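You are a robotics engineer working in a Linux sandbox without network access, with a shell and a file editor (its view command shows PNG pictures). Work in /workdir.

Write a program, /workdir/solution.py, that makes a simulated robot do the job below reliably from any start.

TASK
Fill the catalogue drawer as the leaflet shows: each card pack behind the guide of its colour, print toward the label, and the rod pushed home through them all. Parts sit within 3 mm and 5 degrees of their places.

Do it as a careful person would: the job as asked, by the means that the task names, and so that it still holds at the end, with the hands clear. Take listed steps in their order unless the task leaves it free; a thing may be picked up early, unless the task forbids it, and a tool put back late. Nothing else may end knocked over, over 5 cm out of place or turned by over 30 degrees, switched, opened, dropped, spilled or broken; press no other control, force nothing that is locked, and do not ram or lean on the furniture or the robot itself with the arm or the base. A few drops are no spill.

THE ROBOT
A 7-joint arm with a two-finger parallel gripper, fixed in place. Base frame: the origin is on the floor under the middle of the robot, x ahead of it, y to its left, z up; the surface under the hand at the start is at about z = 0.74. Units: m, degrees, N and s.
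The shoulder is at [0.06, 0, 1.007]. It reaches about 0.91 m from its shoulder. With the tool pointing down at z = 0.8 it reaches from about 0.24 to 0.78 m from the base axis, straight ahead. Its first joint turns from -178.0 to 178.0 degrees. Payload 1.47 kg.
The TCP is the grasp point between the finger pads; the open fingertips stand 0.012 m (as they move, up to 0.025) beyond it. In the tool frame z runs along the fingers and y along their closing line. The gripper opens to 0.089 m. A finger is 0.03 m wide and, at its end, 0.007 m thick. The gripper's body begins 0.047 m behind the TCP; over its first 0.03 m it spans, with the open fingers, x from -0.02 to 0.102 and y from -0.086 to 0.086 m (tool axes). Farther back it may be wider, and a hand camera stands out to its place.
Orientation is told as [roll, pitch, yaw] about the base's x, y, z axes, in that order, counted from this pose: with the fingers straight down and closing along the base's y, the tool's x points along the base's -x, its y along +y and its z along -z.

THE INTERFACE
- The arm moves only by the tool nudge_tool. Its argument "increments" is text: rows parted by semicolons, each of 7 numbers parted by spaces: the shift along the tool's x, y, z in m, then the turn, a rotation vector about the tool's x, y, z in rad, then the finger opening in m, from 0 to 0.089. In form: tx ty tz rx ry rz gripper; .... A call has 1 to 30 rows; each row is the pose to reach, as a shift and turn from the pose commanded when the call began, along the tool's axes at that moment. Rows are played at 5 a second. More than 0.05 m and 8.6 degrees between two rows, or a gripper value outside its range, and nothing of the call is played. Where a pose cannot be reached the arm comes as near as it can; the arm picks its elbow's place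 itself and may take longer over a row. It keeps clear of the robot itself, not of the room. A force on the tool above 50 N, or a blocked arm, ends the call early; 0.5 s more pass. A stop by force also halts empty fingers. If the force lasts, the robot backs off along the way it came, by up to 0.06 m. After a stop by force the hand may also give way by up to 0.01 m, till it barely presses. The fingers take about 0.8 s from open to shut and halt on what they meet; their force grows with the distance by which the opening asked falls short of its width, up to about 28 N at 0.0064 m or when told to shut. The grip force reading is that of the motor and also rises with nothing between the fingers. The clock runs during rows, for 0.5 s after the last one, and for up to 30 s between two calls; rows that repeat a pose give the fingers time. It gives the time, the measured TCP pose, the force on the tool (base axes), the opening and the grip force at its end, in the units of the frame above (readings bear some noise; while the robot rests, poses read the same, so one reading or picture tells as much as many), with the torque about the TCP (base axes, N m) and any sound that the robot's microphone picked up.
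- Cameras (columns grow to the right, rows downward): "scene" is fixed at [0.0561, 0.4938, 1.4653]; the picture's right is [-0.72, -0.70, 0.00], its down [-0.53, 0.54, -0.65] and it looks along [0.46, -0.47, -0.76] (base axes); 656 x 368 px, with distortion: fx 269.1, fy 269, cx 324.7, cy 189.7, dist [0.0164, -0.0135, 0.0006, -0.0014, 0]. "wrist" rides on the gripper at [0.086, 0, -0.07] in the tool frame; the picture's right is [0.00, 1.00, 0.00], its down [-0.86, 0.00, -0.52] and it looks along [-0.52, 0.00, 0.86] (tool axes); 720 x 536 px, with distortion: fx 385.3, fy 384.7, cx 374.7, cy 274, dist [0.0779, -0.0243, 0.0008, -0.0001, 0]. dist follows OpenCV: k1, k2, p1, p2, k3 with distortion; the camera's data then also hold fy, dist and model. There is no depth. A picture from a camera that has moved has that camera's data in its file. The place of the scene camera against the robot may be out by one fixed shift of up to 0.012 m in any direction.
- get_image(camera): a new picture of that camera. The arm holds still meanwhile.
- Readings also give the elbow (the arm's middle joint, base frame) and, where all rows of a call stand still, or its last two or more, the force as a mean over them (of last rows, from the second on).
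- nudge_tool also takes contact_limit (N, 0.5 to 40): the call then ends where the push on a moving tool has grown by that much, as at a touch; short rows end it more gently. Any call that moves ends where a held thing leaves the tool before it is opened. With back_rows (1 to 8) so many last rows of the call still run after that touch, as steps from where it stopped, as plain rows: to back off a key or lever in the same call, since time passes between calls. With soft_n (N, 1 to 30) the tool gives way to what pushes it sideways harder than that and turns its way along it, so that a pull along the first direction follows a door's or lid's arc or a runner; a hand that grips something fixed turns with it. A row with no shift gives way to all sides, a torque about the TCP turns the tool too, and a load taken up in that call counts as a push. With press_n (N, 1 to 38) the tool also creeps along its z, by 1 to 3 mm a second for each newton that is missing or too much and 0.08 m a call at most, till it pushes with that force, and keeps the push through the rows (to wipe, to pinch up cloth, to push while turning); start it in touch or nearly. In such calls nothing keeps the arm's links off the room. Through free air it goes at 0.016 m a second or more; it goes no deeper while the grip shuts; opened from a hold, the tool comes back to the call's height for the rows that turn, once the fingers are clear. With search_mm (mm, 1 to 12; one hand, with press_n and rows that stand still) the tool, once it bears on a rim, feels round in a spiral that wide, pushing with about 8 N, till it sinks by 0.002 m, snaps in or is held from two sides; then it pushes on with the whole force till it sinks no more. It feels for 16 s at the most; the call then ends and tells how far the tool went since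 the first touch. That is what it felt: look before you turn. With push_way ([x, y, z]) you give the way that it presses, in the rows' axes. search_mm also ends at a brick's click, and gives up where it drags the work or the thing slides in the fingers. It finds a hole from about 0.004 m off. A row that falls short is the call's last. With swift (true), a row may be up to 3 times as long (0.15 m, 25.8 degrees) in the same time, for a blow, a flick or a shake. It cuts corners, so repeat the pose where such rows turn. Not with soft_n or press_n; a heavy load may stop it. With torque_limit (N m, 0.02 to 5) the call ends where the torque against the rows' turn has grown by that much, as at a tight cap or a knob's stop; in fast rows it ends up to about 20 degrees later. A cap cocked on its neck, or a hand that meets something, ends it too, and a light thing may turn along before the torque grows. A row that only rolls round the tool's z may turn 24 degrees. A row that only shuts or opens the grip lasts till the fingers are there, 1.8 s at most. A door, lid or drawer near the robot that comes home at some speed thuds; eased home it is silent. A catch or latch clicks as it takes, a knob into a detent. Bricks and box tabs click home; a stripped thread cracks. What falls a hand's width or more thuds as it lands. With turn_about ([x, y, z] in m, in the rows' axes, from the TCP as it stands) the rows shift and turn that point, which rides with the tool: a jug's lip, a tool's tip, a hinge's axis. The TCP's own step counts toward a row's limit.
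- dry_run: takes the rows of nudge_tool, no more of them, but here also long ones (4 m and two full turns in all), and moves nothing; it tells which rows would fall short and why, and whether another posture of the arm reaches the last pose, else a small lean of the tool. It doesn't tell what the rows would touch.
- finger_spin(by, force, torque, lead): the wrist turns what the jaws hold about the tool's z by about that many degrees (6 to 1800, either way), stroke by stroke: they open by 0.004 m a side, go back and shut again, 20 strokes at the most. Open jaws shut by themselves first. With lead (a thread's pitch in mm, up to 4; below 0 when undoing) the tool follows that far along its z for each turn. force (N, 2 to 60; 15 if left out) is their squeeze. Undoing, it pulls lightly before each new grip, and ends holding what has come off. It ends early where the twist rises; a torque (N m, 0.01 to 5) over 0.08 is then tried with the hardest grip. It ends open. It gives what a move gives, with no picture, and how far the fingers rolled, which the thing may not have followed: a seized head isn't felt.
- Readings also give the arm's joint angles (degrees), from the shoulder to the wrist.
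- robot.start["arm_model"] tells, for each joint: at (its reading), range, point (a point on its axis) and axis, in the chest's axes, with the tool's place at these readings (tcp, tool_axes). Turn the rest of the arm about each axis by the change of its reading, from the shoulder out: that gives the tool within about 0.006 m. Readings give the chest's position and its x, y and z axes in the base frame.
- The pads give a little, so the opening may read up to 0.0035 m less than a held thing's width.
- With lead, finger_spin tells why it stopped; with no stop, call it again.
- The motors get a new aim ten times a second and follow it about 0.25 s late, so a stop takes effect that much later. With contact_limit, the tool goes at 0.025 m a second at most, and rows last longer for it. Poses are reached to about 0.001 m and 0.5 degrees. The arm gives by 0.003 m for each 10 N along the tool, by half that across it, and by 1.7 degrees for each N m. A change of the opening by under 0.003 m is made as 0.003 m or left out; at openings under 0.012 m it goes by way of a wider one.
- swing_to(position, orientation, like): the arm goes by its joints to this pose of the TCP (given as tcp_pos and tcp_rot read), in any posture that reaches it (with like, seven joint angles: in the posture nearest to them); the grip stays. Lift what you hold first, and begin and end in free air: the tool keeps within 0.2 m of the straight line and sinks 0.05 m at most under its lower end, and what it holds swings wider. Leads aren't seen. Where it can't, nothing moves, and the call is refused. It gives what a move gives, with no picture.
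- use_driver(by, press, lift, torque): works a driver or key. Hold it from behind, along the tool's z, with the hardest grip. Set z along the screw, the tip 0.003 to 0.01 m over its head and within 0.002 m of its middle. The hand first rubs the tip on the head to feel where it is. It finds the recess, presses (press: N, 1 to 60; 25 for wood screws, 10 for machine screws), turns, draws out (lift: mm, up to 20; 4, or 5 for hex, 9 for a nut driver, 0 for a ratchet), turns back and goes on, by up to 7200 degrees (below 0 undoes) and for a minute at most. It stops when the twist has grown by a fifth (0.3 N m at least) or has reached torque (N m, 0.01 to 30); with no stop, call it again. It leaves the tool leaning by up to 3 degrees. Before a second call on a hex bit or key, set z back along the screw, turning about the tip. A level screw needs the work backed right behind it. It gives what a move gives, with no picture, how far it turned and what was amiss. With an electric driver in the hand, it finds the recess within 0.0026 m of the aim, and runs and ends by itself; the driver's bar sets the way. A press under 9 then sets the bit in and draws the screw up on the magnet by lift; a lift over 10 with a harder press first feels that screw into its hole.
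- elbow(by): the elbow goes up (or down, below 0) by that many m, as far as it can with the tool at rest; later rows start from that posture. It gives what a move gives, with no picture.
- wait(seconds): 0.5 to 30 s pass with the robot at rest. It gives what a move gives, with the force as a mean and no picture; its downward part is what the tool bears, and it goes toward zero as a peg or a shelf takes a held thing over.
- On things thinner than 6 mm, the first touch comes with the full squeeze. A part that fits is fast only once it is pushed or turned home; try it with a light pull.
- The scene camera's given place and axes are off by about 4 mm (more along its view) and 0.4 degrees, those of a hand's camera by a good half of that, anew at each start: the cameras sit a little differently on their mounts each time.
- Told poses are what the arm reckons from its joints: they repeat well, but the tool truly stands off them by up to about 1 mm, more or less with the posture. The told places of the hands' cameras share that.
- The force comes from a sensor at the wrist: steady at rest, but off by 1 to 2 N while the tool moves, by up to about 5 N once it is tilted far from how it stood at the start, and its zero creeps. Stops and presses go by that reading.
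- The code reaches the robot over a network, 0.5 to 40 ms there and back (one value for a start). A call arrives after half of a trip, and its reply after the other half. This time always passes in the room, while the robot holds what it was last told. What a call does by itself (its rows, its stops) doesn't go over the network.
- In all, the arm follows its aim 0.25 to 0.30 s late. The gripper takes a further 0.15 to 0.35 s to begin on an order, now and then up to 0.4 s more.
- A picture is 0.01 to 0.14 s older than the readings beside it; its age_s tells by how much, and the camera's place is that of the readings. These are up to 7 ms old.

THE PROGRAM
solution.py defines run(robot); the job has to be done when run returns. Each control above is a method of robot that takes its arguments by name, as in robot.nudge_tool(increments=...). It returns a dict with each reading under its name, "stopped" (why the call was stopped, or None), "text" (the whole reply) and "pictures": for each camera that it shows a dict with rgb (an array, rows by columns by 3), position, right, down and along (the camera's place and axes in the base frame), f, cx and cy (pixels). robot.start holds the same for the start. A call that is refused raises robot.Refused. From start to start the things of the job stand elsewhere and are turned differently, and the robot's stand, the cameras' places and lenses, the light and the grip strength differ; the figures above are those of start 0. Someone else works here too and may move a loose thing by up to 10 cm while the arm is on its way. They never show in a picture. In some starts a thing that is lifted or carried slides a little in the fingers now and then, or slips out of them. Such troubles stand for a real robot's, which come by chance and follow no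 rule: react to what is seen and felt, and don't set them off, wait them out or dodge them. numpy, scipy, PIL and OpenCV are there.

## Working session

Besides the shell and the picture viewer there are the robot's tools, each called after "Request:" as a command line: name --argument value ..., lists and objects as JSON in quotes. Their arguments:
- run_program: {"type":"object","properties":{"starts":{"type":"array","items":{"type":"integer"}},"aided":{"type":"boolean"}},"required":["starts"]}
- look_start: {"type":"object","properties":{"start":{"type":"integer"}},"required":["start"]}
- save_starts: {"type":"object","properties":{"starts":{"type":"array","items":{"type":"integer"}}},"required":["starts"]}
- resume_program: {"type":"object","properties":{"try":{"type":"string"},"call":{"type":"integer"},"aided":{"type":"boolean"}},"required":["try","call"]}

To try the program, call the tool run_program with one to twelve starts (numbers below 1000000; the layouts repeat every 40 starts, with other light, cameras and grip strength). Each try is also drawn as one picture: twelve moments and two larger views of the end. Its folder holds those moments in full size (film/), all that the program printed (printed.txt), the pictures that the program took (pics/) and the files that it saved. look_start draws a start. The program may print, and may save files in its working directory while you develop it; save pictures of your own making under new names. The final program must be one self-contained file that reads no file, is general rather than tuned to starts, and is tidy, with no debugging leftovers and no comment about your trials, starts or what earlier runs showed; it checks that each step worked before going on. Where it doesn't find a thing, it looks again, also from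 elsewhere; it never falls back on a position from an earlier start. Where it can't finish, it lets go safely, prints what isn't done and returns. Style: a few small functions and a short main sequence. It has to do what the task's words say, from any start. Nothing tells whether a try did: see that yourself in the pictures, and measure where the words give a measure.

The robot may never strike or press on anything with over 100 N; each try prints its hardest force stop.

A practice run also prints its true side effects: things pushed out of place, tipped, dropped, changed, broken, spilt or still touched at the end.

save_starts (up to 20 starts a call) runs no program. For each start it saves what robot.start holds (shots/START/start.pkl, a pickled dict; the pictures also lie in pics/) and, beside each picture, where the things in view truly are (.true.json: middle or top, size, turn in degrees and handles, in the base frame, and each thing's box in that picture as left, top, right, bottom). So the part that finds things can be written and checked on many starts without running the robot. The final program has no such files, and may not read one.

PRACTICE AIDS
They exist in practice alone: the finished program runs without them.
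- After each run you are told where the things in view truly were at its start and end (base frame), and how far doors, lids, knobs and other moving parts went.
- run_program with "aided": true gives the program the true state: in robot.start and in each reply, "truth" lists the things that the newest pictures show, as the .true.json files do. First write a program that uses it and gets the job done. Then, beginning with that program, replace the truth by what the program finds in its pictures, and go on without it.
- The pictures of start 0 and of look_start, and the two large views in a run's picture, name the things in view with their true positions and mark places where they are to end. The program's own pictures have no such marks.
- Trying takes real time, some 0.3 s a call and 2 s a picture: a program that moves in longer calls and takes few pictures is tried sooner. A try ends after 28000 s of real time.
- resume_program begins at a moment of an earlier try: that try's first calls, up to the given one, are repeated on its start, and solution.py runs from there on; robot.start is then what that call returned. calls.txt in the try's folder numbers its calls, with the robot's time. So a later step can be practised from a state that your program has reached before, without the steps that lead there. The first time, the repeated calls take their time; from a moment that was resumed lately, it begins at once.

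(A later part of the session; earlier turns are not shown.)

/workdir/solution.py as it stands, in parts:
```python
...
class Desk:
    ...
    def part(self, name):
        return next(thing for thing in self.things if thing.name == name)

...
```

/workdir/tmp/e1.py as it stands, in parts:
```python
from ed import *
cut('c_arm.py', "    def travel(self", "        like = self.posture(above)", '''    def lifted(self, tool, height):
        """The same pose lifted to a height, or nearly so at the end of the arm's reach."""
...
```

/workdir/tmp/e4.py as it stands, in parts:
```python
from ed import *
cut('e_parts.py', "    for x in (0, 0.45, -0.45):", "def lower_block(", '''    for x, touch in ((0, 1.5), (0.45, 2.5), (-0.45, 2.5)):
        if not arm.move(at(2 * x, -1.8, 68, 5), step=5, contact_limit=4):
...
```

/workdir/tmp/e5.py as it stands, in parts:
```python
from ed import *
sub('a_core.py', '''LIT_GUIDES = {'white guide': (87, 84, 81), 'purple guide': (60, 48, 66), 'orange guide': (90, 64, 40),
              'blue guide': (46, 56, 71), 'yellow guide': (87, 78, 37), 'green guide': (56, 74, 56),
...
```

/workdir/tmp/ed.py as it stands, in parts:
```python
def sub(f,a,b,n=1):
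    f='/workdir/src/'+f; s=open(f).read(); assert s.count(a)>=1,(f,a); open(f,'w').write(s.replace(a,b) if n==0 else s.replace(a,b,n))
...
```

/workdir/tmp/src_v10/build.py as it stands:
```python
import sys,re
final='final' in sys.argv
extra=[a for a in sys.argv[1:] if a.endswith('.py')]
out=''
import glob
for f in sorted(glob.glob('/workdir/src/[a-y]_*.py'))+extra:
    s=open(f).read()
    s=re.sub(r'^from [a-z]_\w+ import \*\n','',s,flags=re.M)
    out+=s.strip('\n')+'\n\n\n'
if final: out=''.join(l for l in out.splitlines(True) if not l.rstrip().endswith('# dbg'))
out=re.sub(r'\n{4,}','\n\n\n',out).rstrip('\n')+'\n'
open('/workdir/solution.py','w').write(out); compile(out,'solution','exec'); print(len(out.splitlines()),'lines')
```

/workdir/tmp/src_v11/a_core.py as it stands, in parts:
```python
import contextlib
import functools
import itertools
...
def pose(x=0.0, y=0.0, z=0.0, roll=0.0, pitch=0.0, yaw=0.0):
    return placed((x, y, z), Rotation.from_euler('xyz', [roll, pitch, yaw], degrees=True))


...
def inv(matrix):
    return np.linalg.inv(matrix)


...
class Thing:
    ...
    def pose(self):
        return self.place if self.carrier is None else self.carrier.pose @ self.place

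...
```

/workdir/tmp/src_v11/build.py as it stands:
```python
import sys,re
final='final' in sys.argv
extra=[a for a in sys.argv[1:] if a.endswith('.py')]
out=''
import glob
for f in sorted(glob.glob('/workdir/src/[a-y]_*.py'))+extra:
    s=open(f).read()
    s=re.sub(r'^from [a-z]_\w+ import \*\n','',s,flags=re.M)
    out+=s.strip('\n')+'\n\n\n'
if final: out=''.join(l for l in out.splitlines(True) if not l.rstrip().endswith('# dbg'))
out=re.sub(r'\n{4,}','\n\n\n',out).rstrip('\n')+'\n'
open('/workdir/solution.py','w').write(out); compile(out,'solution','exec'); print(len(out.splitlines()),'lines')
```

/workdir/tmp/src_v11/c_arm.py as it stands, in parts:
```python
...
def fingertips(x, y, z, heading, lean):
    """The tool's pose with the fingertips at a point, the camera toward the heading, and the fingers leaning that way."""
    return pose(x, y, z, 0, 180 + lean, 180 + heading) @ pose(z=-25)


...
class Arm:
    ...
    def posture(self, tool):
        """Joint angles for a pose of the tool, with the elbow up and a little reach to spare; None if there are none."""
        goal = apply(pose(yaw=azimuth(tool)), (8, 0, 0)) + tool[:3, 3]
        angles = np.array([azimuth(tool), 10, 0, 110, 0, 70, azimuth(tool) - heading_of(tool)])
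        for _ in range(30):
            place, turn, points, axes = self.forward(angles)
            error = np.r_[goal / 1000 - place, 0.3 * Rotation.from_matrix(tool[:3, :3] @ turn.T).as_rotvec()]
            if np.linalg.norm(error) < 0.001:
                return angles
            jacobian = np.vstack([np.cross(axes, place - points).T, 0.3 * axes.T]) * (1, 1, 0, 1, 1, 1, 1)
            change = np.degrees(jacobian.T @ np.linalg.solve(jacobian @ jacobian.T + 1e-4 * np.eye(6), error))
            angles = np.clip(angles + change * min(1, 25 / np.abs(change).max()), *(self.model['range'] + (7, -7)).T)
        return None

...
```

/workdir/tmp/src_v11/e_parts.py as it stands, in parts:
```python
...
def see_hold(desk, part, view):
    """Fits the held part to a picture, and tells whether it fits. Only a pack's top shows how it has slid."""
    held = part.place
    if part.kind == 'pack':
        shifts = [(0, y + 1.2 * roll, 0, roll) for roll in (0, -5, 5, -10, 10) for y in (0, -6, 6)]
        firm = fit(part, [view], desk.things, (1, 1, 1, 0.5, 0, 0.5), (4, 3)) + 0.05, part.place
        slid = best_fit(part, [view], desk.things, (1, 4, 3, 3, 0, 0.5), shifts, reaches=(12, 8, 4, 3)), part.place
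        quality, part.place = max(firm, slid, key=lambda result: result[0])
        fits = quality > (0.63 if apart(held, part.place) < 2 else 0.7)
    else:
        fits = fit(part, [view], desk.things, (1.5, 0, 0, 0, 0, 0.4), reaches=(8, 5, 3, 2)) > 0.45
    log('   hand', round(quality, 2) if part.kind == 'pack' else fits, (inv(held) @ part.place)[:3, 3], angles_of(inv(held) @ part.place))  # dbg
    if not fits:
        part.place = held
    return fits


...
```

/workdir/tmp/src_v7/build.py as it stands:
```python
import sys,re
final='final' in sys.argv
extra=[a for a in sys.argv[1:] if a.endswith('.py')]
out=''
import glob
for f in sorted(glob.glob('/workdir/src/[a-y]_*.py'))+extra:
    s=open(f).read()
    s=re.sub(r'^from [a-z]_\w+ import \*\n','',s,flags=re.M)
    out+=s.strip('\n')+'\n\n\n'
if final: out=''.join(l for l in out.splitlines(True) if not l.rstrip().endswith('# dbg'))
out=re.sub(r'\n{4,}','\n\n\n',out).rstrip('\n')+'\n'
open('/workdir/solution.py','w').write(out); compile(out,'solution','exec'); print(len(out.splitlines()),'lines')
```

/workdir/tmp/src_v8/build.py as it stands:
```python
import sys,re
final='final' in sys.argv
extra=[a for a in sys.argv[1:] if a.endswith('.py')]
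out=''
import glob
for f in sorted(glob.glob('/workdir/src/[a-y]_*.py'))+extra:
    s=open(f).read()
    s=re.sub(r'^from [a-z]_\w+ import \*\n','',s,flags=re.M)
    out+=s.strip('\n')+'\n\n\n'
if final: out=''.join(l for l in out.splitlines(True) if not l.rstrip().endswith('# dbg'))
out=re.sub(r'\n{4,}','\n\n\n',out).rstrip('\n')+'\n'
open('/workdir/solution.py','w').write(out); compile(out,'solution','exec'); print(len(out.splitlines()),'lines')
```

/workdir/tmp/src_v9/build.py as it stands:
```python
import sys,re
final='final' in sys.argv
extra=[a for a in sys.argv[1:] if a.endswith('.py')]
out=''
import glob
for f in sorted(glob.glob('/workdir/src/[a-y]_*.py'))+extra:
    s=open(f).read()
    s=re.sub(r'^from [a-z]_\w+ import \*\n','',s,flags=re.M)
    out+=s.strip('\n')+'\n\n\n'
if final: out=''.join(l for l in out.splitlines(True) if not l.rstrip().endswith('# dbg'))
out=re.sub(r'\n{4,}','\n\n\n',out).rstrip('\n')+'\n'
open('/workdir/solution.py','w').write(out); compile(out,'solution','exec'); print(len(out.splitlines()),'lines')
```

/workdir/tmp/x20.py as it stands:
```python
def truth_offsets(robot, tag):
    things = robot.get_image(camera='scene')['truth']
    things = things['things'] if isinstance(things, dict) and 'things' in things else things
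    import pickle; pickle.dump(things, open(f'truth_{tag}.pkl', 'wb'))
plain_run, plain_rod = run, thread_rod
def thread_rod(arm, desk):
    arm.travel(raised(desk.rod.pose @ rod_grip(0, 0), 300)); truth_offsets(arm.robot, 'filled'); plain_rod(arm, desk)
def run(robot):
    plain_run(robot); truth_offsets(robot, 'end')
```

```bash
cd /workdir/src && PYTHONPATH=/workdir/tmp python - <<'E'
from ed import *
sub('e_parts.py',"""        quality, part.place = max(firm, slid, key=lambda result: result[0])
""","""        quality, place = max(firm, slid, key=lambda result: result[0])
        part.place = place @ pose((inv(place) @ held)[0, 3])  # the fingers centre it better than the picture does
""")
sub('c_arm.py',"The tool's pose with the fingertips at a point, the camera toward the heading, and the fingers leaning that way.","The tool's pose with the fingertips at a point, and both the camera and the lean toward the heading.")
sub('c_arm.py',"Joint angles for a pose of the tool, with the elbow up and a little reach to spare; None if there are none.","Joint angles for a pose of the tool, with the elbow up and a little reach to spare; or None.")
sub('a_core.py',"import contextlib\n",'''"""Fills the catalogue drawer from back to front, as its leaflet shows, and pushes the rod home through it.

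Every thing is a few boxes whose edges are fitted to the wrist camera's pictures. The same boxes tell where the hand
has room. Each part is looked at before it is taken, in the hand and in its place; one that is lost is looked for.
"""
import contextlib
''')
E
python build.py final; awk 'length>120{print FILENAME": "FNR}' ../solution.py; python -m pyflakes ../solution.py 2>&1 | head; grep -n "log(\|snap(\|pickle\|open(" ../solution.py; cat f_rod.py g_room.py
```

```text
1701 lines
python3.13: No module named pyflakes
409:    ratios = np.log(colours)[:, None] - np.log(list(palette.values()))
1215:    pixels, own = view.pixels(RAYS), np.log(np.add(IN_THE_OPEN[part.name], 5))
1216:    shade, free = np.log(view.sample(pixels) / cast + 5), view.sample(pixels, view.free) > 0
from e_parts import *


# ---------------------------------------------------------------- the rod

ROLLS = (0, 15, -15, 30, -30)
ON_REST = pose(4, 0, 32)


def rod_place(depth):
    """The rod's pose in the drawer's frame, with its tip that deep in the hole."""
    return pose(398 - depth, 0, 24)


def rod_grip(roll, lean):
    return pose(roll=roll) @ fingertips(-70, 0, -10, 0, lean)


def rod_push(depth, roll, lean):
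    """The tool's pose in the drawer's frame, with the shut fingers at the knob."""
    z, lean = (np.interp(depth, (130, 240), ends) for ends in ((-10, -7), (lean, -15)))
    return rod_place(depth) @ pose(roll=roll) @ fingertips(35.5, 0, z, 0, lean)


def plan_rod(arm, desk, yielding=(), give=32):
    """The hand's lean on the rod, and its roll about it to take it and to put it in; None if there is no way.

    The drawer is taken as filled, the stands as empty, and the yielding ones as shifted out of the way."""
    drawer = desk.drawer.pose
    stands = [Thing('stand', stand.boxes + np.array([1, -1, 1, -1, 0, 0]) * give * (stand in yielding), stand.pose)
              for stand in desk.stands]
    if any(thing.meets([(130, 440, -12, 12, 16, 16)], drawer, 9) for thing in (desk.rest, desk.leaflet, *stands)):
        return None
    things = [Thing('drawer', desk.drawer.solid + CONTENTS, drawer), desk.rest, desk.leaflet, *stands]

    def works(*tools):
        return all(clear(tool, 20, things) for tool in tools) and arm.reaches(raised(tools[0], 130), *tools)

    for lean, roll in itertools.product((0, 20), ROLLS):
        if works(*(drawer @ rod_place(depth) @ rod_grip(roll, lean) for depth in (-25, 70, 150 - lean)),
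                 drawer @ rod_push(180 - lean, roll, lean), drawer @ rod_push(272, roll, lean)):
            for first_roll in ROLLS:
                if works(desk.rod.pose @ rod_grip(first_roll, lean)):
                    return lean, first_roll, roll
    return None


def take_rod(arm, rod, grip, opening=20):
    """Takes the rod and lifts it a little. Returns False if the hand doesn't get hold of it."""
    tool = rod.pose @ grip
    arm.opening = opening
    arm.travel(raised(pose(z=35) @ tool, 130), 130)
    arm.move(backed(tool, 35), step=10)
    if arm.move(tool, step=5, contact_limit=5) and arm.take(rod, grip, 4.8):
        arm.move(pose(z=30) @ arm.aim, step=8)
        return True
    rod.fumbles += 1
    arm.grip(opening)
    return False


def insert_rod(arm, desk, lean, turn):
    """Feeds the held rod in, in two strokes, until it carries itself. Returns that depth; 0 if the rod catches.

    The hand rises a little on the way, so that the tip bears down: a pack that it lifted would be dragged along."""
    rod, grip = desk.rod, inv(desk.rod.place)

    def at(depth, z=0.0):
        return desk.drawer.pose @ pose(z=z) @ rod_place(depth) @ pose(roll=turn) @ grip

    arm.travel(at(-25, 110), 130)
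    if arm.move(at(-25, 30), step=12) and arm.move(at(-25), at(-8), step=4, contact_limit=4):
        if arm.move(at(20), step=2, contact_limit=4):
            arm.move(at(90, 2), at(150 - lean, 3), step=4, contact_limit=6)
    depth = 398 - (inv(desk.drawer.pose) @ rod.pose)[0, 3]
    log('   rod in', depth, arm.state['force'], arm.state['ft_torque'])  # dbg
    if depth < 100:
        arm.move(at(-25), at(-25, 30), step=6)
        return 0
    arm.grip(16)
    rod.hand_over(desk.drawer)
    if arm.move(at(depth - 46, -1), step=8, contact_limit=4) and arm.take(rod, pose(46) @ grip, 4.8):
        with contextlib.suppress(Dropped):
            arm.move(at(depth - 43, 2), at(150 - lean, 2), step=4, contact_limit=6)
    log('   rod on', arm.state['force'], arm.state['ft_torque'])  # dbg
    rod.hand_over(desk.drawer)
    arm.grip(16)
    arm.move(raised(arm.aim, 70), step=10)
    return 398 - rod.place[0, 3]


def put_back(arm, desk):
    """Lays the held rod on its rest again."""
    tool = desk.rest.pose @ ON_REST @ inv(desk.rod.place)
    arm.travel(pose(z=60) @ tool)
    arm.move(tool, step=3, contact_limit=4)
    log('ROD back', (arm.pose - tool)[2, 3].round(1))  # dbg
    arm.grip(20)
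    desk.rod.carrier, desk.rod.place = desk.rest, ON_REST


def push_rod(arm, desk, depth, lean, roll):
    """Pushes on the knob until the rod is home."""
    def at(depth):
        return desk.drawer.pose @ rod_push(depth, roll, lean)

    arm.opening = 0
    arm.move(raised(at(depth - 15), 70), step=20)
    arm.move(at(depth - 15), step=8)
    arm.move(at(240), at(266), step=4, contact_limit=8)
    arm.move(at(277), step=1, contact_limit=4)
    depth = 433.5 - apply(inv(desk.drawer.pose) @ arm.pose, (0, 0, 25))[0]
    log('   pushed', round(depth, 1), arm.state['force'])  # dbg
    arm.aim = arm.pose
    arm.move(at(depth - 20), step=8)
    arm.move(raised(arm.aim, 130), step=20)
    if depth < 270:
        raise Failed('the rod is not home')
from f_rod import *


# ---------------------------------------------------------------- making room

def handles(desk, thing):
    """Where the fingers can hold the empty drawer or a filled stand: each what they hold, their opening and pose."""
    if thing is desk.drawer:
        return [(thing, 30, fingertips(22, y, 34, heading, lean))
                for lean in (0, 15, -15) for y in (68.5, -68.5) for heading in (0, 180)]
    return [(part, part.size[0] + 14, part.place @ fingertips(0, 0, 40, heading, lean))
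            for lean in (0, 15) for part in thing.load(desk.things) for heading in (90, -90)]


def drag(arm, desk, thing, goal):
    """Brings the drawer or a stand to a place nearby, and looks where it has come to stand."""
    if not all(stands_still(arm, desk, thing, view) for view in arm.look(apply(thing.pose, (0, 0, 60)))):
        return

    def effort(handle):
        tool = thing.pose @ handle[2]
        return np.hypot(*tool[:2, 3]) + abs(heading_of(tool) - azimuth(tool)) + 3000 * tool[2, 2]

    for held, opening, grip in sorted(handles(desk, thing), key=effort):
        if clear(thing.pose @ grip, opening, desk.things, held) and \
                arm.reaches(*(raised(place @ grip, z) for z in (0, 130) for place in (thing.pose, goal))):
            break
    else:
        raise Failed(f'the {thing.name} cannot be shifted')
    log('drag', thing.name, held.name, (inv(thing.pose) @ goal)[:2, 3], round(yaw_of(inv(thing.pose) @ goal)), angles_of(grip))  # dbg
    lift = pose(z=12 * (held is thing))
    arm.opening = opening
    arm.travel(raised(thing.pose @ grip, 120))
    if arm.move(thing.pose @ grip, step=5, contact_limit=5):
        arm.grip(0)
        with contextlib.suppress(Dropped):
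            if arm.held and arm.move(lift @ arm.aim, lift @ goal @ grip, goal @ grip, step=4):
                thing.move_to(goal)
        log('   dragged', arm.state['force'], arm.state['ft_torque'])  # dbg
        arm.grip(opening)
    arm.move(raised(arm.aim, 120), step=15)
    find_again(arm, desk, thing)


def nearest_place(desk, thing, home, suits):
    """The free place for a thing, nearest to its home, that suits with a little to spare; None if there is none."""
    start = thing.pose
    others = [other for other in (desk.drawer, desk.rest, desk.rod, desk.leaflet, *desk.stands) if other is not thing]
    moves = sorted((move for move in itertools.product(range(-40, 41, 10), range(-40, 41, 10), range(-26, 27, 2))
                    if np.hypot(*move[:2]) < 43), key=lambda move: np.hypot(*move[:2]) + 2 * abs(move[2]))

    def fits(place):
        thing.move_to(place)
        good = not any(other.meets(thing.solid, place, 6) for other in others) and suits()
        thing.move_to(start)
        return good

    return next((home @ pose(x, y, yaw=turn) for x, y, turn in moves
                 if all(fits(home @ pose(x, y + error, yaw=turn)) for error in (3, -3))), None)


def arrange(arm, desk, thing, *wishes):
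    """Shifts a thing a little, if need be, so that the first of the wishes holds that can be met."""
    home, slack = thing.pose, np.eye(4)
    for _ in range(5):
        for suits in wishes:
            if suits():
                return
            goal = nearest_place(desk, thing, home, suits)
            if goal is not None:
                drag(arm, desk, thing, goal @ slack)
                slack = inv(thing.pose) @ goal @ slack if apart(thing.pose, goal @ slack) < 10 else np.eye(4)
                break
        else:
            break
    raise Failed(f'there is no good place for the {thing.name}')


def make_room(arm, desk):
    """Sees to it that all parts and their places are within reach, and that the rod has a free way."""
    def within_reach(places, lean):
        grips = [fingertips(0, -lean * side, 50, 90 * side, lean) for side in (1, -1)]
        return any(arm.reaches(*(raised(place @ grip, CARRY) for place in places)) for grip in grips)

    def drawer_suits(yielding):
        return lambda: plan_rod(arm, desk, yielding) and all(
            within_reach([desk.drawer.pose @ place_of(name)], 10) for name in ('follower', 'red guide'))

    def stand_suits(stand, yielding):
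        return lambda: plan_rod(arm, desk, yielding) and all(
            any(within_reach([part.pose, desk.drawer.pose @ place_of(part.name)], lean) for lean in (10, 0, 20, 30))
            for part in stand.load(desk.things))

    arrange(arm, desk, desk.drawer, drawer_suits(()), drawer_suits(desk.stands))
    for number, stand in enumerate(desk.stands):
        arrange(arm, desk, stand, stand_suits(stand, desk.stands[number + 1:]))


def push_aside(arm, desk):
    """Pushes the emptied stand that is nearest to the rod's way a little farther from it."""
    drawer, corners = desk.drawer.pose, []
    for stand in desk.stands:
        frame = inv(drawer) @ stand.pose
        side = np.sign(frame[1, 3])
        corners += [(side * y, side, x, stand) for x, y, _ in apply(frame, outline(stand.boxes)[0]) if 190 < x < 470]
    if not corners:
        raise Failed('the rod has no free way in')
    distance, side, x, stand = min(corners, key=lambda corner: corner[0])
    start, end = (drawer @ fingertips(x, side * (distance + y), 10, 0, -10) for y in (-22, 3))
    log('PUSH ASIDE', stand.name, distance, x)  # dbg
    if distance > 45 or not clear(start, 0, desk.things):
        raise Failed('the rod has no free way in')
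    arm.opening = 0
    arm.travel(raised(start, 60))
    if arm.move(start, step=5, contact_limit=4):
        arm.move(end, step=3, contact_limit=12)
    arm.move(start, raised(start, 130), step=10)
    find_again(arm, desk, stand)
```

```bash
cd /workdir/src && cat h_lost.py
```

```text
from g_room import *

# ---------------------------------------------------------------- parts that have fallen or slid

# The heights of the table, the drawer's floor and the stands.
LEVELS = np.array([0, 14, 18, 26])
RAYS = lattice(np.arange(-200, 200) / 200, np.arange(-150, 150) / 200, 1)[:, :, 0]


def evidence(view, part, things):
    """For each of the rays: how far it runs free, and whether it meets the part's colour (1), another (-1), or
    one that a known thing explains (0)."""
    rays, frames = RAYS[::2, ::2], [inv(thing.pose) @ view.pose for thing in things]
    depths = [(TABLE - view.pose[2, 3]) / np.minimum(rays @ view.pose[2, :3], -0.01)] + \
        [ranges(thing.solid, frame[:3, 3], rays @ frame[:3, :3].T) for thing, frame in zip(things, frames)]
    depth, owner = (np.kron(nearest(depths, 0), np.ones((2, 2))) for nearest in (np.min, np.argmin))
    cast = np.mean([thing.colour / PACKS[thing.name] for thing in things if thing.name in PACKS], 0)
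    pixels, own = view.pixels(RAYS), np.log(np.add(IN_THE_OPEN[part.name], 5))
    shade, free = np.log(view.sample(pixels) / cast + 5), view.sample(pixels, view.free) > 0
    light, tint = shade.mean(2), own - own.mean()
    error = shade - np.clip(shade @ tint / (tint @ tint), 0.9, 1.6)[..., None] * tint
    match = np.exp(-error.var(2) / 0.03 ** 2 / 2)
    dark = np.full(free.shape, own.mean() - 0.4 - 3 * np.linalg.norm(tint))
    for region in (free & (owner == number) for number in np.unique(owner[free])):
        if np.percentile(match[region], 30) > 0.4:
            dark[region] = np.percentile(light[region], 60) + 0.05
    return depth, free * (match * (1 + np.clip((light - dark) / 0.12, 0, 1)) - 1 - 0.1 * (part.kind == 'pack'))


def sights_of(part, views, things):
    return [(view, evidence(view, part, [thing for thing in things if thing is not part])) for view in views]


def votes(sight, points):
    """What the evidence of one view says about points in the camera's frame."""
    cells = np.clip(200 * points[..., :2] / points[..., 2:] + (200.5, 150.5), 0, (399, 299)).astype(int)
    depth, vote = (image[cells[..., 0], cells[..., 1]] for image in sight)
    return vote * (points[..., 2] < depth + 3)


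def mean_votes(sights, points):
    return np.mean([votes(sight, apply(inv(view.pose), points)) for view, sight in sights], 0)


def coverage(size, view, sight, turns, places):
    """How much of the part's colour a box covers in a view, for many turns and places of its middle."""
    steps = [(np.arange(count) + 0.5) * side / count - side / 2 for side, count in zip(size, size // 12 + 1)]
    axes, middles, total = view.pose[:3, :3].T @ turns.as_matrix(), apply(inv(view.pose), places), 0
    for axis in range(3):
        face, facing = cloud(*(0 if i == axis else steps[i] for i in range(3))), (axes[..., axis] * middles).sum(1)
        centres = middles - axes[..., axis] * np.sign(facing)[:, None] * size[axis] / 2
        total += votes(sight, face @ axes.transpose(0, 2, 1) + centres[:, None]).mean(1) * np.abs(facing) / size[axis]
    return total * size[0] * 300 ** 2 / middles[:, 2] ** 3 * (middles[:, 2] > 120)


def spread_out(points, turns, places):
    return points @ turns.as_matrix().swapaxes(-1, -2) + places[..., None, :]


def sunk(part, things, turns, places):
    """The share of a part that would lie inside the table, the drawer or a pack, for turns and places of its middle."""
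    points = spread_out(cloud(0, (-0.46, -0.15, 0.15, 0.46), (-0.46, 0, 0.46)) * part.size, turns, places)
    within = [inside(np.add(thing.boxes[:5], (2.5, -2.5, 2.5, -2.5, -3, -2.5)), apply(inv(thing.pose), points))
              for thing in things if thing is not part and thing.name in ('drawer', *PACKS)]
    return np.any([points[..., 2] < TABLE - 3, *within], 0).mean(-1)


def resting_poses(part, sights, place):
    """For each way in which a part can rest on the table, the pose of its middle near a place that covers best."""
    options = cloud(range(-60, 61, 5), range(-60, 61, 5), range(0, 180, 10))
    for way, side in zip((pose(pitch=90), pose(roll=90), pose()), part.size):
        turns = Rotation.from_rotvec(options * (0, 0, 1), degrees=True) * turn_of(way)
        places = options * (1, 1, 0) + (*place[:2], TABLE + side / 2)
        best = np.argmax(sum(coverage(part.size, *sight, turns, places) for sight in sights))
        yield placed(places[best], turns[best])


def likely_poses(part, views, things, point):
    """The poses of a part's middle near a point that cover its colour best, found by a swarm of guesses."""
    sights, random = sights_of(part, views, things), np.random.default_rng(0)
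    places = (*point[:2], TABLE) + random.uniform((-220, -220, 0), (220, 220, 170), (250000, 3))
    weights = np.maximum(mean_votes(sights, places), 0.02) ** 3
    places, turns = random.choice(places, 3000, p=weights / weights.sum()), Rotation.random(3000, random)
    scores = np.full(3000, -np.inf)
    for spread, count in zip(np.geomspace(25, 0.7, 200), np.geomspace(3000, 30, 200).astype(int)):
        noise = random.normal(size=(len(scores), 6)) * (random.random((len(scores), 6)) < 0.6)
        noise *= spread * np.exp(random.uniform(-1.5, 0.3, (len(scores), 1)))
        trial = turns * Rotation.from_rotvec(1.5 * noise[:, 3:], degrees=True), places + turns.apply(noise[:, :3])
        gained = np.mean([coverage(part.size, *sight, *trial) for sight in sights], 0)
        gained -= 0.3 * sunk(part, things, *trial) + abs(trial[1][:, 2] - TABLE) / 1500 * (part.kind == 'pack')
        keep = np.argsort(-np.maximum(scores, gained))[:count]
        keep += len(scores) * (gained > scores)[keep]
        turns, places = Rotation.concatenate([turns, trial[0]])[keep], np.vstack([places, trial[1]])[keep]
        scores = np.r_[scores, gained][keep]
    resting = resting_poses(part, sights, places[0]) if part.kind == 'pack' else ()
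    return [*map(placed, places[::8], turns[::8]), *resting], scores[0]


def marks_agree(part, views, things):
    """How well the views show the part's hole, and its title or tab, where they should be."""
    found = []
    for view, side in itertools.product(views, (1, -1)):
        points = apply(part.pose, cloud(side * (part.size[0] / 2 + 0.2), (-9, -1.2, 1.2, 9), 10))
        if view.sees(points, things).all():
            left, *middle, right = view.sample(view.project(points))
            found.append(min(np.linalg.norm(middle - (left + right) / 2, axis=1).min() / 0.1, 2) - 1)
        if part.kind == 'pack':
            found += [side * np.sign(contrast) for contrast in print_contrast(part, side, [view], things)]
    return np.sum(found) / (len(found) + 1) + (2 * tab_shows(part, 0, views, things) if part.kind == 'guide' else 0)


def fit_loose(part, views, desk, point):
    """Finds a part that may lie any way. Its marks and its last pose tell apart the half turns that look alike."""
    before, middle, body = part.pose, pose(z=part.size[2] / 2), Thing('body', part.boxes[:1], pose())
    guesses, cover = likely_poses(part, views, desk.things, point)

    def best_of(guesses):
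        fits = []
        for guess in guesses:
            body.place = guess @ inv(middle)
            quality = fit(body, views, desk.without(part) + [body], (6, 6, 6, 5, 5, 5), (10, 6, 4, 3, 2))
            place = body.place @ middle
            fits.append((quality * 0.1 ** sunk(part, desk.things, turn_of(place), place[:3, 3]), place))
        return max(fits, key=lambda result: result[0])

    def agreement(place):
        part.move_to(place)
        return marks_agree(part, views, desk.things) + np.trace(before[:3, :3].T @ place[:3, :3]) / 4

    _, best = best_of(guesses + [before @ middle])
    quality, best = best_of(best @ pose(*step) for step in np.vstack([np.zeros(6), 8 * np.eye(6), -8 * np.eye(6)]))
    quality, in_place = quality * (cover > 0.02), best_of([desk.drawer.pose @ place_of(part.name) @ middle])
    if in_place[0] > max(quality + 0.2, 0.78):
        quality, best = in_place
    for height in TABLE + LEVELS + part.size[0] / 2:
        if abs(best[2, 0]) > 0.998 and abs(best[2, 3] - height) < 2:
            best = pose(*best[:2, 3], height, 0, 90, yaw_of(best @ pose(yaw=90)) - 90)
    half_turns = pose(), pose(roll=180), pose(pitch=180), pose(yaw=180)
    part.move_to(max((best @ turn @ inv(middle) for turn in half_turns), key=agreement))
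    log('LOCATED', part.name, round(quality, 2), round(cover, 2), part.pose[:3, 3], angles_of(part.pose))  # dbg
    return quality


def rod_shows(sights, turns, places):
    """The share of the rod's knob and shaft that the views show, for many turns and places."""
    points = np.vstack([cloud((2, 10, 18), (-5, 5), (-5, 5)), cloud(range(-260, 0, 16), (-1.2, 1.2), (-1.2, 1.2))])
    return (1 + mean_votes(sights, spread_out(points, turns, places)).mean(1)) / 2


def fit_loose_rod(rod, views, desk, point):
    """Tries pairs of points that have the rod's colour in all views, one for its knob and one on its shaft."""
    sights, level = sights_of(rod, views, desk.things), range(-240, 240, 3)
    places = (*point[:2], TABLE) + cloud(level, level, range(2, 130, 3))
    weights = np.maximum(mean_votes(sights, places), 0.02) ** 4
    knobs, others = np.random.default_rng(0).choice(places, (2, 20000), p=weights / weights.sum())
    x, y, z = (knobs - others).T
    turns = Rotation.from_euler('yz', np.column_stack([np.arctan2(-z, np.hypot(x, y)), np.arctan2(y, x)]))
    places = knobs - turns.apply((10, 0, 0))
    shares = rod_shows(sights, turns, places) * ((places - turns.apply((272, 0, 0)))[:, 2] > TABLE)
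    best = (shares > shares.max() - 0.03) & ((turns * turns[shares.argmax()].inv()).magnitude() < 0.1)
    rod.move_to(placed(places[best].mean(0), turns[best].mean()))
    log('LOCATED rod', round(shares.max(), 2), 0, rod.pose[:3, 3], angles_of(rod.pose))  # dbg
    return shares.max()


def fit_neighbours(desk, part, views):
    """Finds anew the things round a loose part, as they may have been pushed."""
    for thing in (desk.drawer, desk.rest, *desk.stands):
        if thing.meets(part.boxes, part.pose, 60):
            before = thing.pose
            fits = [(0.5, before), (best_fit(thing, views, desk.things) + 0.03, thing.pose),
                    (search_near(thing, views, desk.things, before), thing.pose)]
            thing.move_to(max(fits, key=lambda result: result[0])[1])
            if apart(before, thing.pose) > 2.5: log('AGAIN near', thing.name, (inv(before) @ thing.pose)[:2, 3])  # dbg


def locate(arm, desk, part):
    """Looks for a part from four sides, round where it was last and then round where it seems to be."""
    part.hand_over(None)
    last, point = part.pose, np.r_[part.middle[:2], TABLE + 50]
    fit_part = fit_loose_rod if part is desk.rod else fit_loose
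    for turn in (90, 70, 110, 50):
        sides = ((-turn, 30), (0, 30), (0, -20), (turn, 30))
        views = [view for heading, slant in sides
                 for view in arm.look(point, azimuth(pose(*point)) + heading, 340, slant)]
        part.move_to(last)
        quality = fit_part(part, views, desk, point) if len(views) > 1 else 0
        if quality > 0.4:
            fit_neighbours(desk, part, views)
        snap('located', arm, desk)  # dbg
        if quality > (0.55 if np.linalg.norm((part.middle - point)[:2]) < 80 else 0.85):
            return
        if quality > 0.3:
            point[:2] = part.middle[:2]
    raise Failed(f'the {part.name} has fallen and was not found again')


def face_grips(part):
    """Grips on a part's faces from all sides: each the tool's pose on the part, the width held and how poor it is."""
    thickness, _, top = part.size
    for side, y in itertools.product((90, -90), (0, -25, 25, -48, 48) + (-66, 66) * (part.kind == 'guide')):
        for z, lean in itertools.product((17, top / 2, top - 17, top_at(part, y) - 3), range(-180, 180, 15)):
            yield fingertips(0, y, z, side, lean) @ pose(z=10), thickness, abs(y) / 2 + max(z - 58, 0)


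def edge_grips(part):
    """Likewise the grips on a part's long edges, and on the ends of its tab."""
    thickness, _, top = part.size
    spans = [(pose(0, y, top / 2), top, 50 + abs(y) / 2) for y in range(-60, 61, 12)] + \
        [(pose(0, np.mean(tab[2:4]), z, roll=90), 45, z) for tab in part.boxes[1:] for z in (87, 92)]
    for (middle, width, poor), face, side, lean, sink in itertools.product(
            spans, (90, -90), (90, -90), range(-60, 61, 15), {12, 3, 7.5 - thickness / 2, 4 - thickness / 2}):
        corner = fingertips(0, 0, -sink, side, lean) @ pose(15 * np.sign(lean), 0, shortening(width))
        yield middle @ pose(pitch=face) @ corner, width, poor + abs(lean) / 5 - 2 * sink


@contextlib.contextmanager
def supposing(part, place):
    """Takes a part to be at a place, for planning."""
    before = part.place
    part.move_to(place)
    yield
    part.place = before


def stances(desk, part):
    """The free ways in which a part can stand or lie at the drawer, each with how poor it is."""
    thickness, length, top = part.size
    on_end = [pose(z=length / 2, roll=turn) @ pose(z=-top / 2) for turn in (90, -90)]
    flat = [pose(z=thickness / 2, pitch=turn) @ pose(z=-top / 2) for turn in (90, -90)]
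    places = [(ON_FRONT @ pose(yaw=yaw) @ way, min(yaw % 180, -yaw % 180) / 4) for yaw in range(0, 360, 45)
              for way in (flat if part.kind == 'guide' else flat + on_end + [pose()])]
    if part.kind == 'guide':
        places += [(base @ pose(yaw=yaw) @ way, 40 * min(rank, 3))
                   for rank, base in enumerate(AGAINST_FRONT + AGAINST_SIDE) for yaw in (0, 180) for way in on_end]
        places += [(base @ pose(yaw=yaw), 0) for base in ASKEW for yaw in (0, 180)]
    others = [thing for thing in desk.without(part) if thing is not desk.drawer]
    return [(place, poor) for place, poor in places
            if not any(other.meets(part.boxes, desk.drawer.pose @ place, 0.5) for other in others)]


def good_stances(arm, desk, part):
    """The stances from which a part can be put in."""
    def serves(stance):
        with supposing(part, desk.drawer.pose @ stance[0]):
            return plan_grip(arm, desk, part)

    return list(filter(serves, stances(desk, part)))


def transfers(arm, desk, part, ways):
    """The ways to bring a part to one of the stances, best first: each a grip, its width and the stance."""
    def effort(option):
        (grip, _, poor_grip), (place, poor_stance) = option
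        return poor_grip + poor_stance + sum(60 * tool[2, 2] + max(abs(heading_of(tool) - azimuth(tool)) - 90, 0) / 4
                                             for tool in (part.pose @ grip, desk.drawer.pose @ place @ grip))

    grips = [grip for grip in (*face_grips(part), *edge_grips(part)) if can_take(arm, desk, part, *grip[:2])]
    served = set()
    for (grip, width, _), (place, _) in ranked(itertools.product(grips, ways), effort, part.fumbles):
        with supposing(part, desk.drawer.pose @ place):
            works = id(place) not in served and can_take(arm, desk, part, grip, width) and \
                arm.reaches(raised(part.pose @ grip, SWING))
        if works:
            served.add(id(place))
            yield grip, width, place


def plan_turn(arm, desk, part, good):
    """The transfer of a part that lies awkwardly to a good stance, or else to one that leads to such; or None."""
    def leads_on(transfer):
        with supposing(part, desk.drawer.pose @ transfer[2]):
            return any(transfers(arm, desk, part, good))

    detours = filter(leads_on, transfers(arm, desk, part, stances(desk, part)))
    return next(itertools.chain(transfers(arm, desk, part, good), detours), None)


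def at_a_pinch(plan, arm, desk, part, *more):
    """A plan that keeps the hand clear, or else one in which it may brush against things, unless such have failed."""
    found = plan(arm, desk, part, *more)
    if not found and part.fumbles < 3 + len(part.pushes):
        part.margin -= 3
        found = plan(arm, desk, part, *more)
        part.margin += 3
    return found


def turn_up(arm, desk, part):
    """Takes a part that can't be put in as it lies, and stands it at the drawer. False if there is no way."""
    for view in arm.look(apply(desk.drawer.pose, (60, 0, 60))):
        stands_still(arm, desk, desk.drawer, view)
    plan = at_a_pinch(plan_turn, arm, desk, part, good_stances(arm, desk, part))
    if plan:
        grip, width, place = plan
        log('REGRASP', width, angles_of(part.pose @ grip), angles_of(place))  # dbg
        if fetch(arm, part, grip, width):
            set_down(arm, desk, part, place)
    return plan is not None


def in_drawer(desk, part):
    return inside(CONTENTS, apply(inv(desk.drawer.pose), part.middle + (0, 0, 5)))


def slides(arm, desk, part, sure):
    """The free, untried shifts after which a part can be taken; then, unless they have to be sure, all others."""
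    def meetings(shift, margin):
        return sum(thing.meets(part.boxes, pose(*step[:2], 14) @ lies, margin)
                   for thing in close for step in np.linspace(shift / 12, shift, 12)) / 3

    def helps(shift):
        with supposing(part, pose(*shift) @ lies):
            return plan_turn(arm, desk, part, good)

    lies, good = part.pose, good_stances(arm, desk, part)
    close = [thing for thing in desk.without(part) if thing.meets(part.boxes, lies, 160)]
    yaw = yaw_of(desk.drawer.pose if in_drawer(desk, part) else lies @ pose(yaw=90))
    ways = [way for way in (pose(yaw=yaw + turn)[:3, 0] for turn in range(0, 360, 30))
            if not any(apart(place, lies) < 8 and way @ tried > 0.8 for place, tried in part.pushes)]
    limit = min(desk.depth_on_table(part.middle), 10)
    shifts = [distance * way for distance in (45, 90, 140) for way in ways
              if desk.depth_on_table(part.middle + distance * way) > limit]
    shifts.sort(key=lambda shift: 10 * meetings(shift, -2) + meetings(shift, 15))
    yield from (shift for shift in shifts if not meetings(shift, -2) and helps(0.85 * shift) and helps(shift))
    yield from () if sure else shifts


def strokes(part, shift, on_face):
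    """Where the shut fingers can begin to shift a part: over its face, or close behind it."""
    def behind(tool):
        return part.meets(fingers(0), pose(*12 * way[:2], -6) @ tool, 0) and \
            not any(part.meets(fingers(0), pose(z=z) @ tool, 2) for z in (-6, 30))

    way = shift / np.linalg.norm(shift)
    points = [(0, 0, 8)] if on_face else [(0, 0, z) - back * way for z in (-4, 5, 14) for back in range(24, 100, 5)]
    for (lean, spin), point, turn in itertools.product(((0, 0), (12, 0), (12, 90), (-12, 90)), points,
                                                       sorted(range(-135, 136, 15), key=abs)):
        tool = fingertips(*part.middle + point, azimuth(part.pose) + turn + spin, lean) @ pose(yaw=spin)
        if on_face or behind(tool):
            yield tool


def nudge(arm, desk, part, shifts):
    """Pushes a part by one of the shifts; False if there is no way. A flat card is drawn by its face instead, unless
    it lies on the drawer's floor, which holds it faster than the fingertips do."""
    flat = part.kind == 'guide' and abs(part.pose[2, 0]) > 0.97
    on_face = flat and not in_drawer(desk, part)
    how = {'press_n': 5, 'contact_limit': 12} if on_face else {'contact_limit': 3}
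    for shift, tool in ((shift, tool) for shift in shifts for tool in strokes(part, shift, on_face)):
        path = [pose(*share * shift) @ tool for share in np.linspace(0, 1, 5)]
        if all(clear(place, 2, desk.without(part)) for place in path) and \
                arm.reaches(*(raised(place, z) for place in path[::4] for z in (160, 0))):
            log('NUDGE', part.name, apply(tool, (0, 0, 25)) - part.middle, shift, angles_of(tool))  # dbg
            part.pushes.append((part.pose, shift / np.linalg.norm(shift)))
            arm.opening = 0
            arm.travel(raised(pose(z=20) @ tool, 100))
            arm.move(pose(z=-20 * flat) @ tool, step=3, contact_limit=2)
            arm.move(pose(*shift) @ arm.aim, step=2, **how)
            log('   nudged', (arm.pose - path[-1])[:3, 3], arm.state['force'])  # dbg
            arm.aim = arm.pose
            arm.move(pose(*-2 * shift[:2] / np.linalg.norm(shift), 4) @ arm.aim, raised(arm.aim, 140), step=8)
            return True
    return False


def see_rod(arm, desk):
    """Looks at the drawer's front, and then at the rod. Tells whether it lies on its rest."""
    rod, drawer = desk.rod, desk.drawer
    for _ in range(3):
        for view in arm.look(apply(drawer.pose, (90, 0, 60)), heading_of(drawer.pose @ rod_grip(0, 0)), 260, slant=20):
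            stands_still(arm, desk, drawer, view)
        snap('front', arm, desk)  # dbg
        for view in arm.look(apply(rod.pose, (-100, 0, 0)), heading_of(rod.pose @ rod_grip(0, 0)), distance=260):
            if stands_still(arm, desk, desk.rest, view):
                place, shifts = desk.rest.pose @ ON_REST, cloud(range(-14, 40), 0, 0)
                shares = rod_shows(sights_of(rod, [view], desk.things), turn_of(place), apply(place, shifts))
                rod.place, quality = ON_REST @ pose(*shifts[shares.argmax()]), shares.max()
                fit(rod, [view], desk.things, (0, 1, 0, 0, 0, 0.5))
                log('rod seen', round(quality, 2), rod.place[:3, 3], 't', arm.state['time_s'])  # dbg
                snap('rod', arm, desk)  # dbg
                return quality > 0.6
    return False


def recover_rod(arm, desk):
    """One attempt to bring the rod from where it has fallen back to its rest."""
    def effort(option):
        x, depth, roll, heading, lean, opening = option
        return abs(x + 90) / 3 - 3 * depth + abs(roll) + abs(lean) + heading / 10 - 3 * opening

    rod = desk.rod
    locate(arm, desk, rod)
    options = itertools.product(range(-30, -200, -20), (10, 6, 4, 2), ROLLS, (0, 180), (0, 15, -15), (20, 11))
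    for x, depth, roll, heading, lean, opening in ranked(options, effort, rod.fumbles):
        grip = pose(roll=roll) @ fingertips(x, 0, -depth, heading, lean)
        if all(clear(tool, opening, desk.without(rod)) and arm.reaches(tool, raised(tool, 160))
               for tool in (rod.pose @ grip, backed(rod.pose @ grip, 35), desk.rest.pose @ ON_REST @ grip)):
            log('ROD grip', x, depth, roll, heading, lean, opening)  # dbg
            if take_rod(arm, rod, grip, opening):
                put_back(arm, desk)
            return
    raise Failed('the rod cannot be taken as it lies')
```

```bash
cd /workdir/src && python build.py ../tmp/x20.py
```

```text
1772 lines
```

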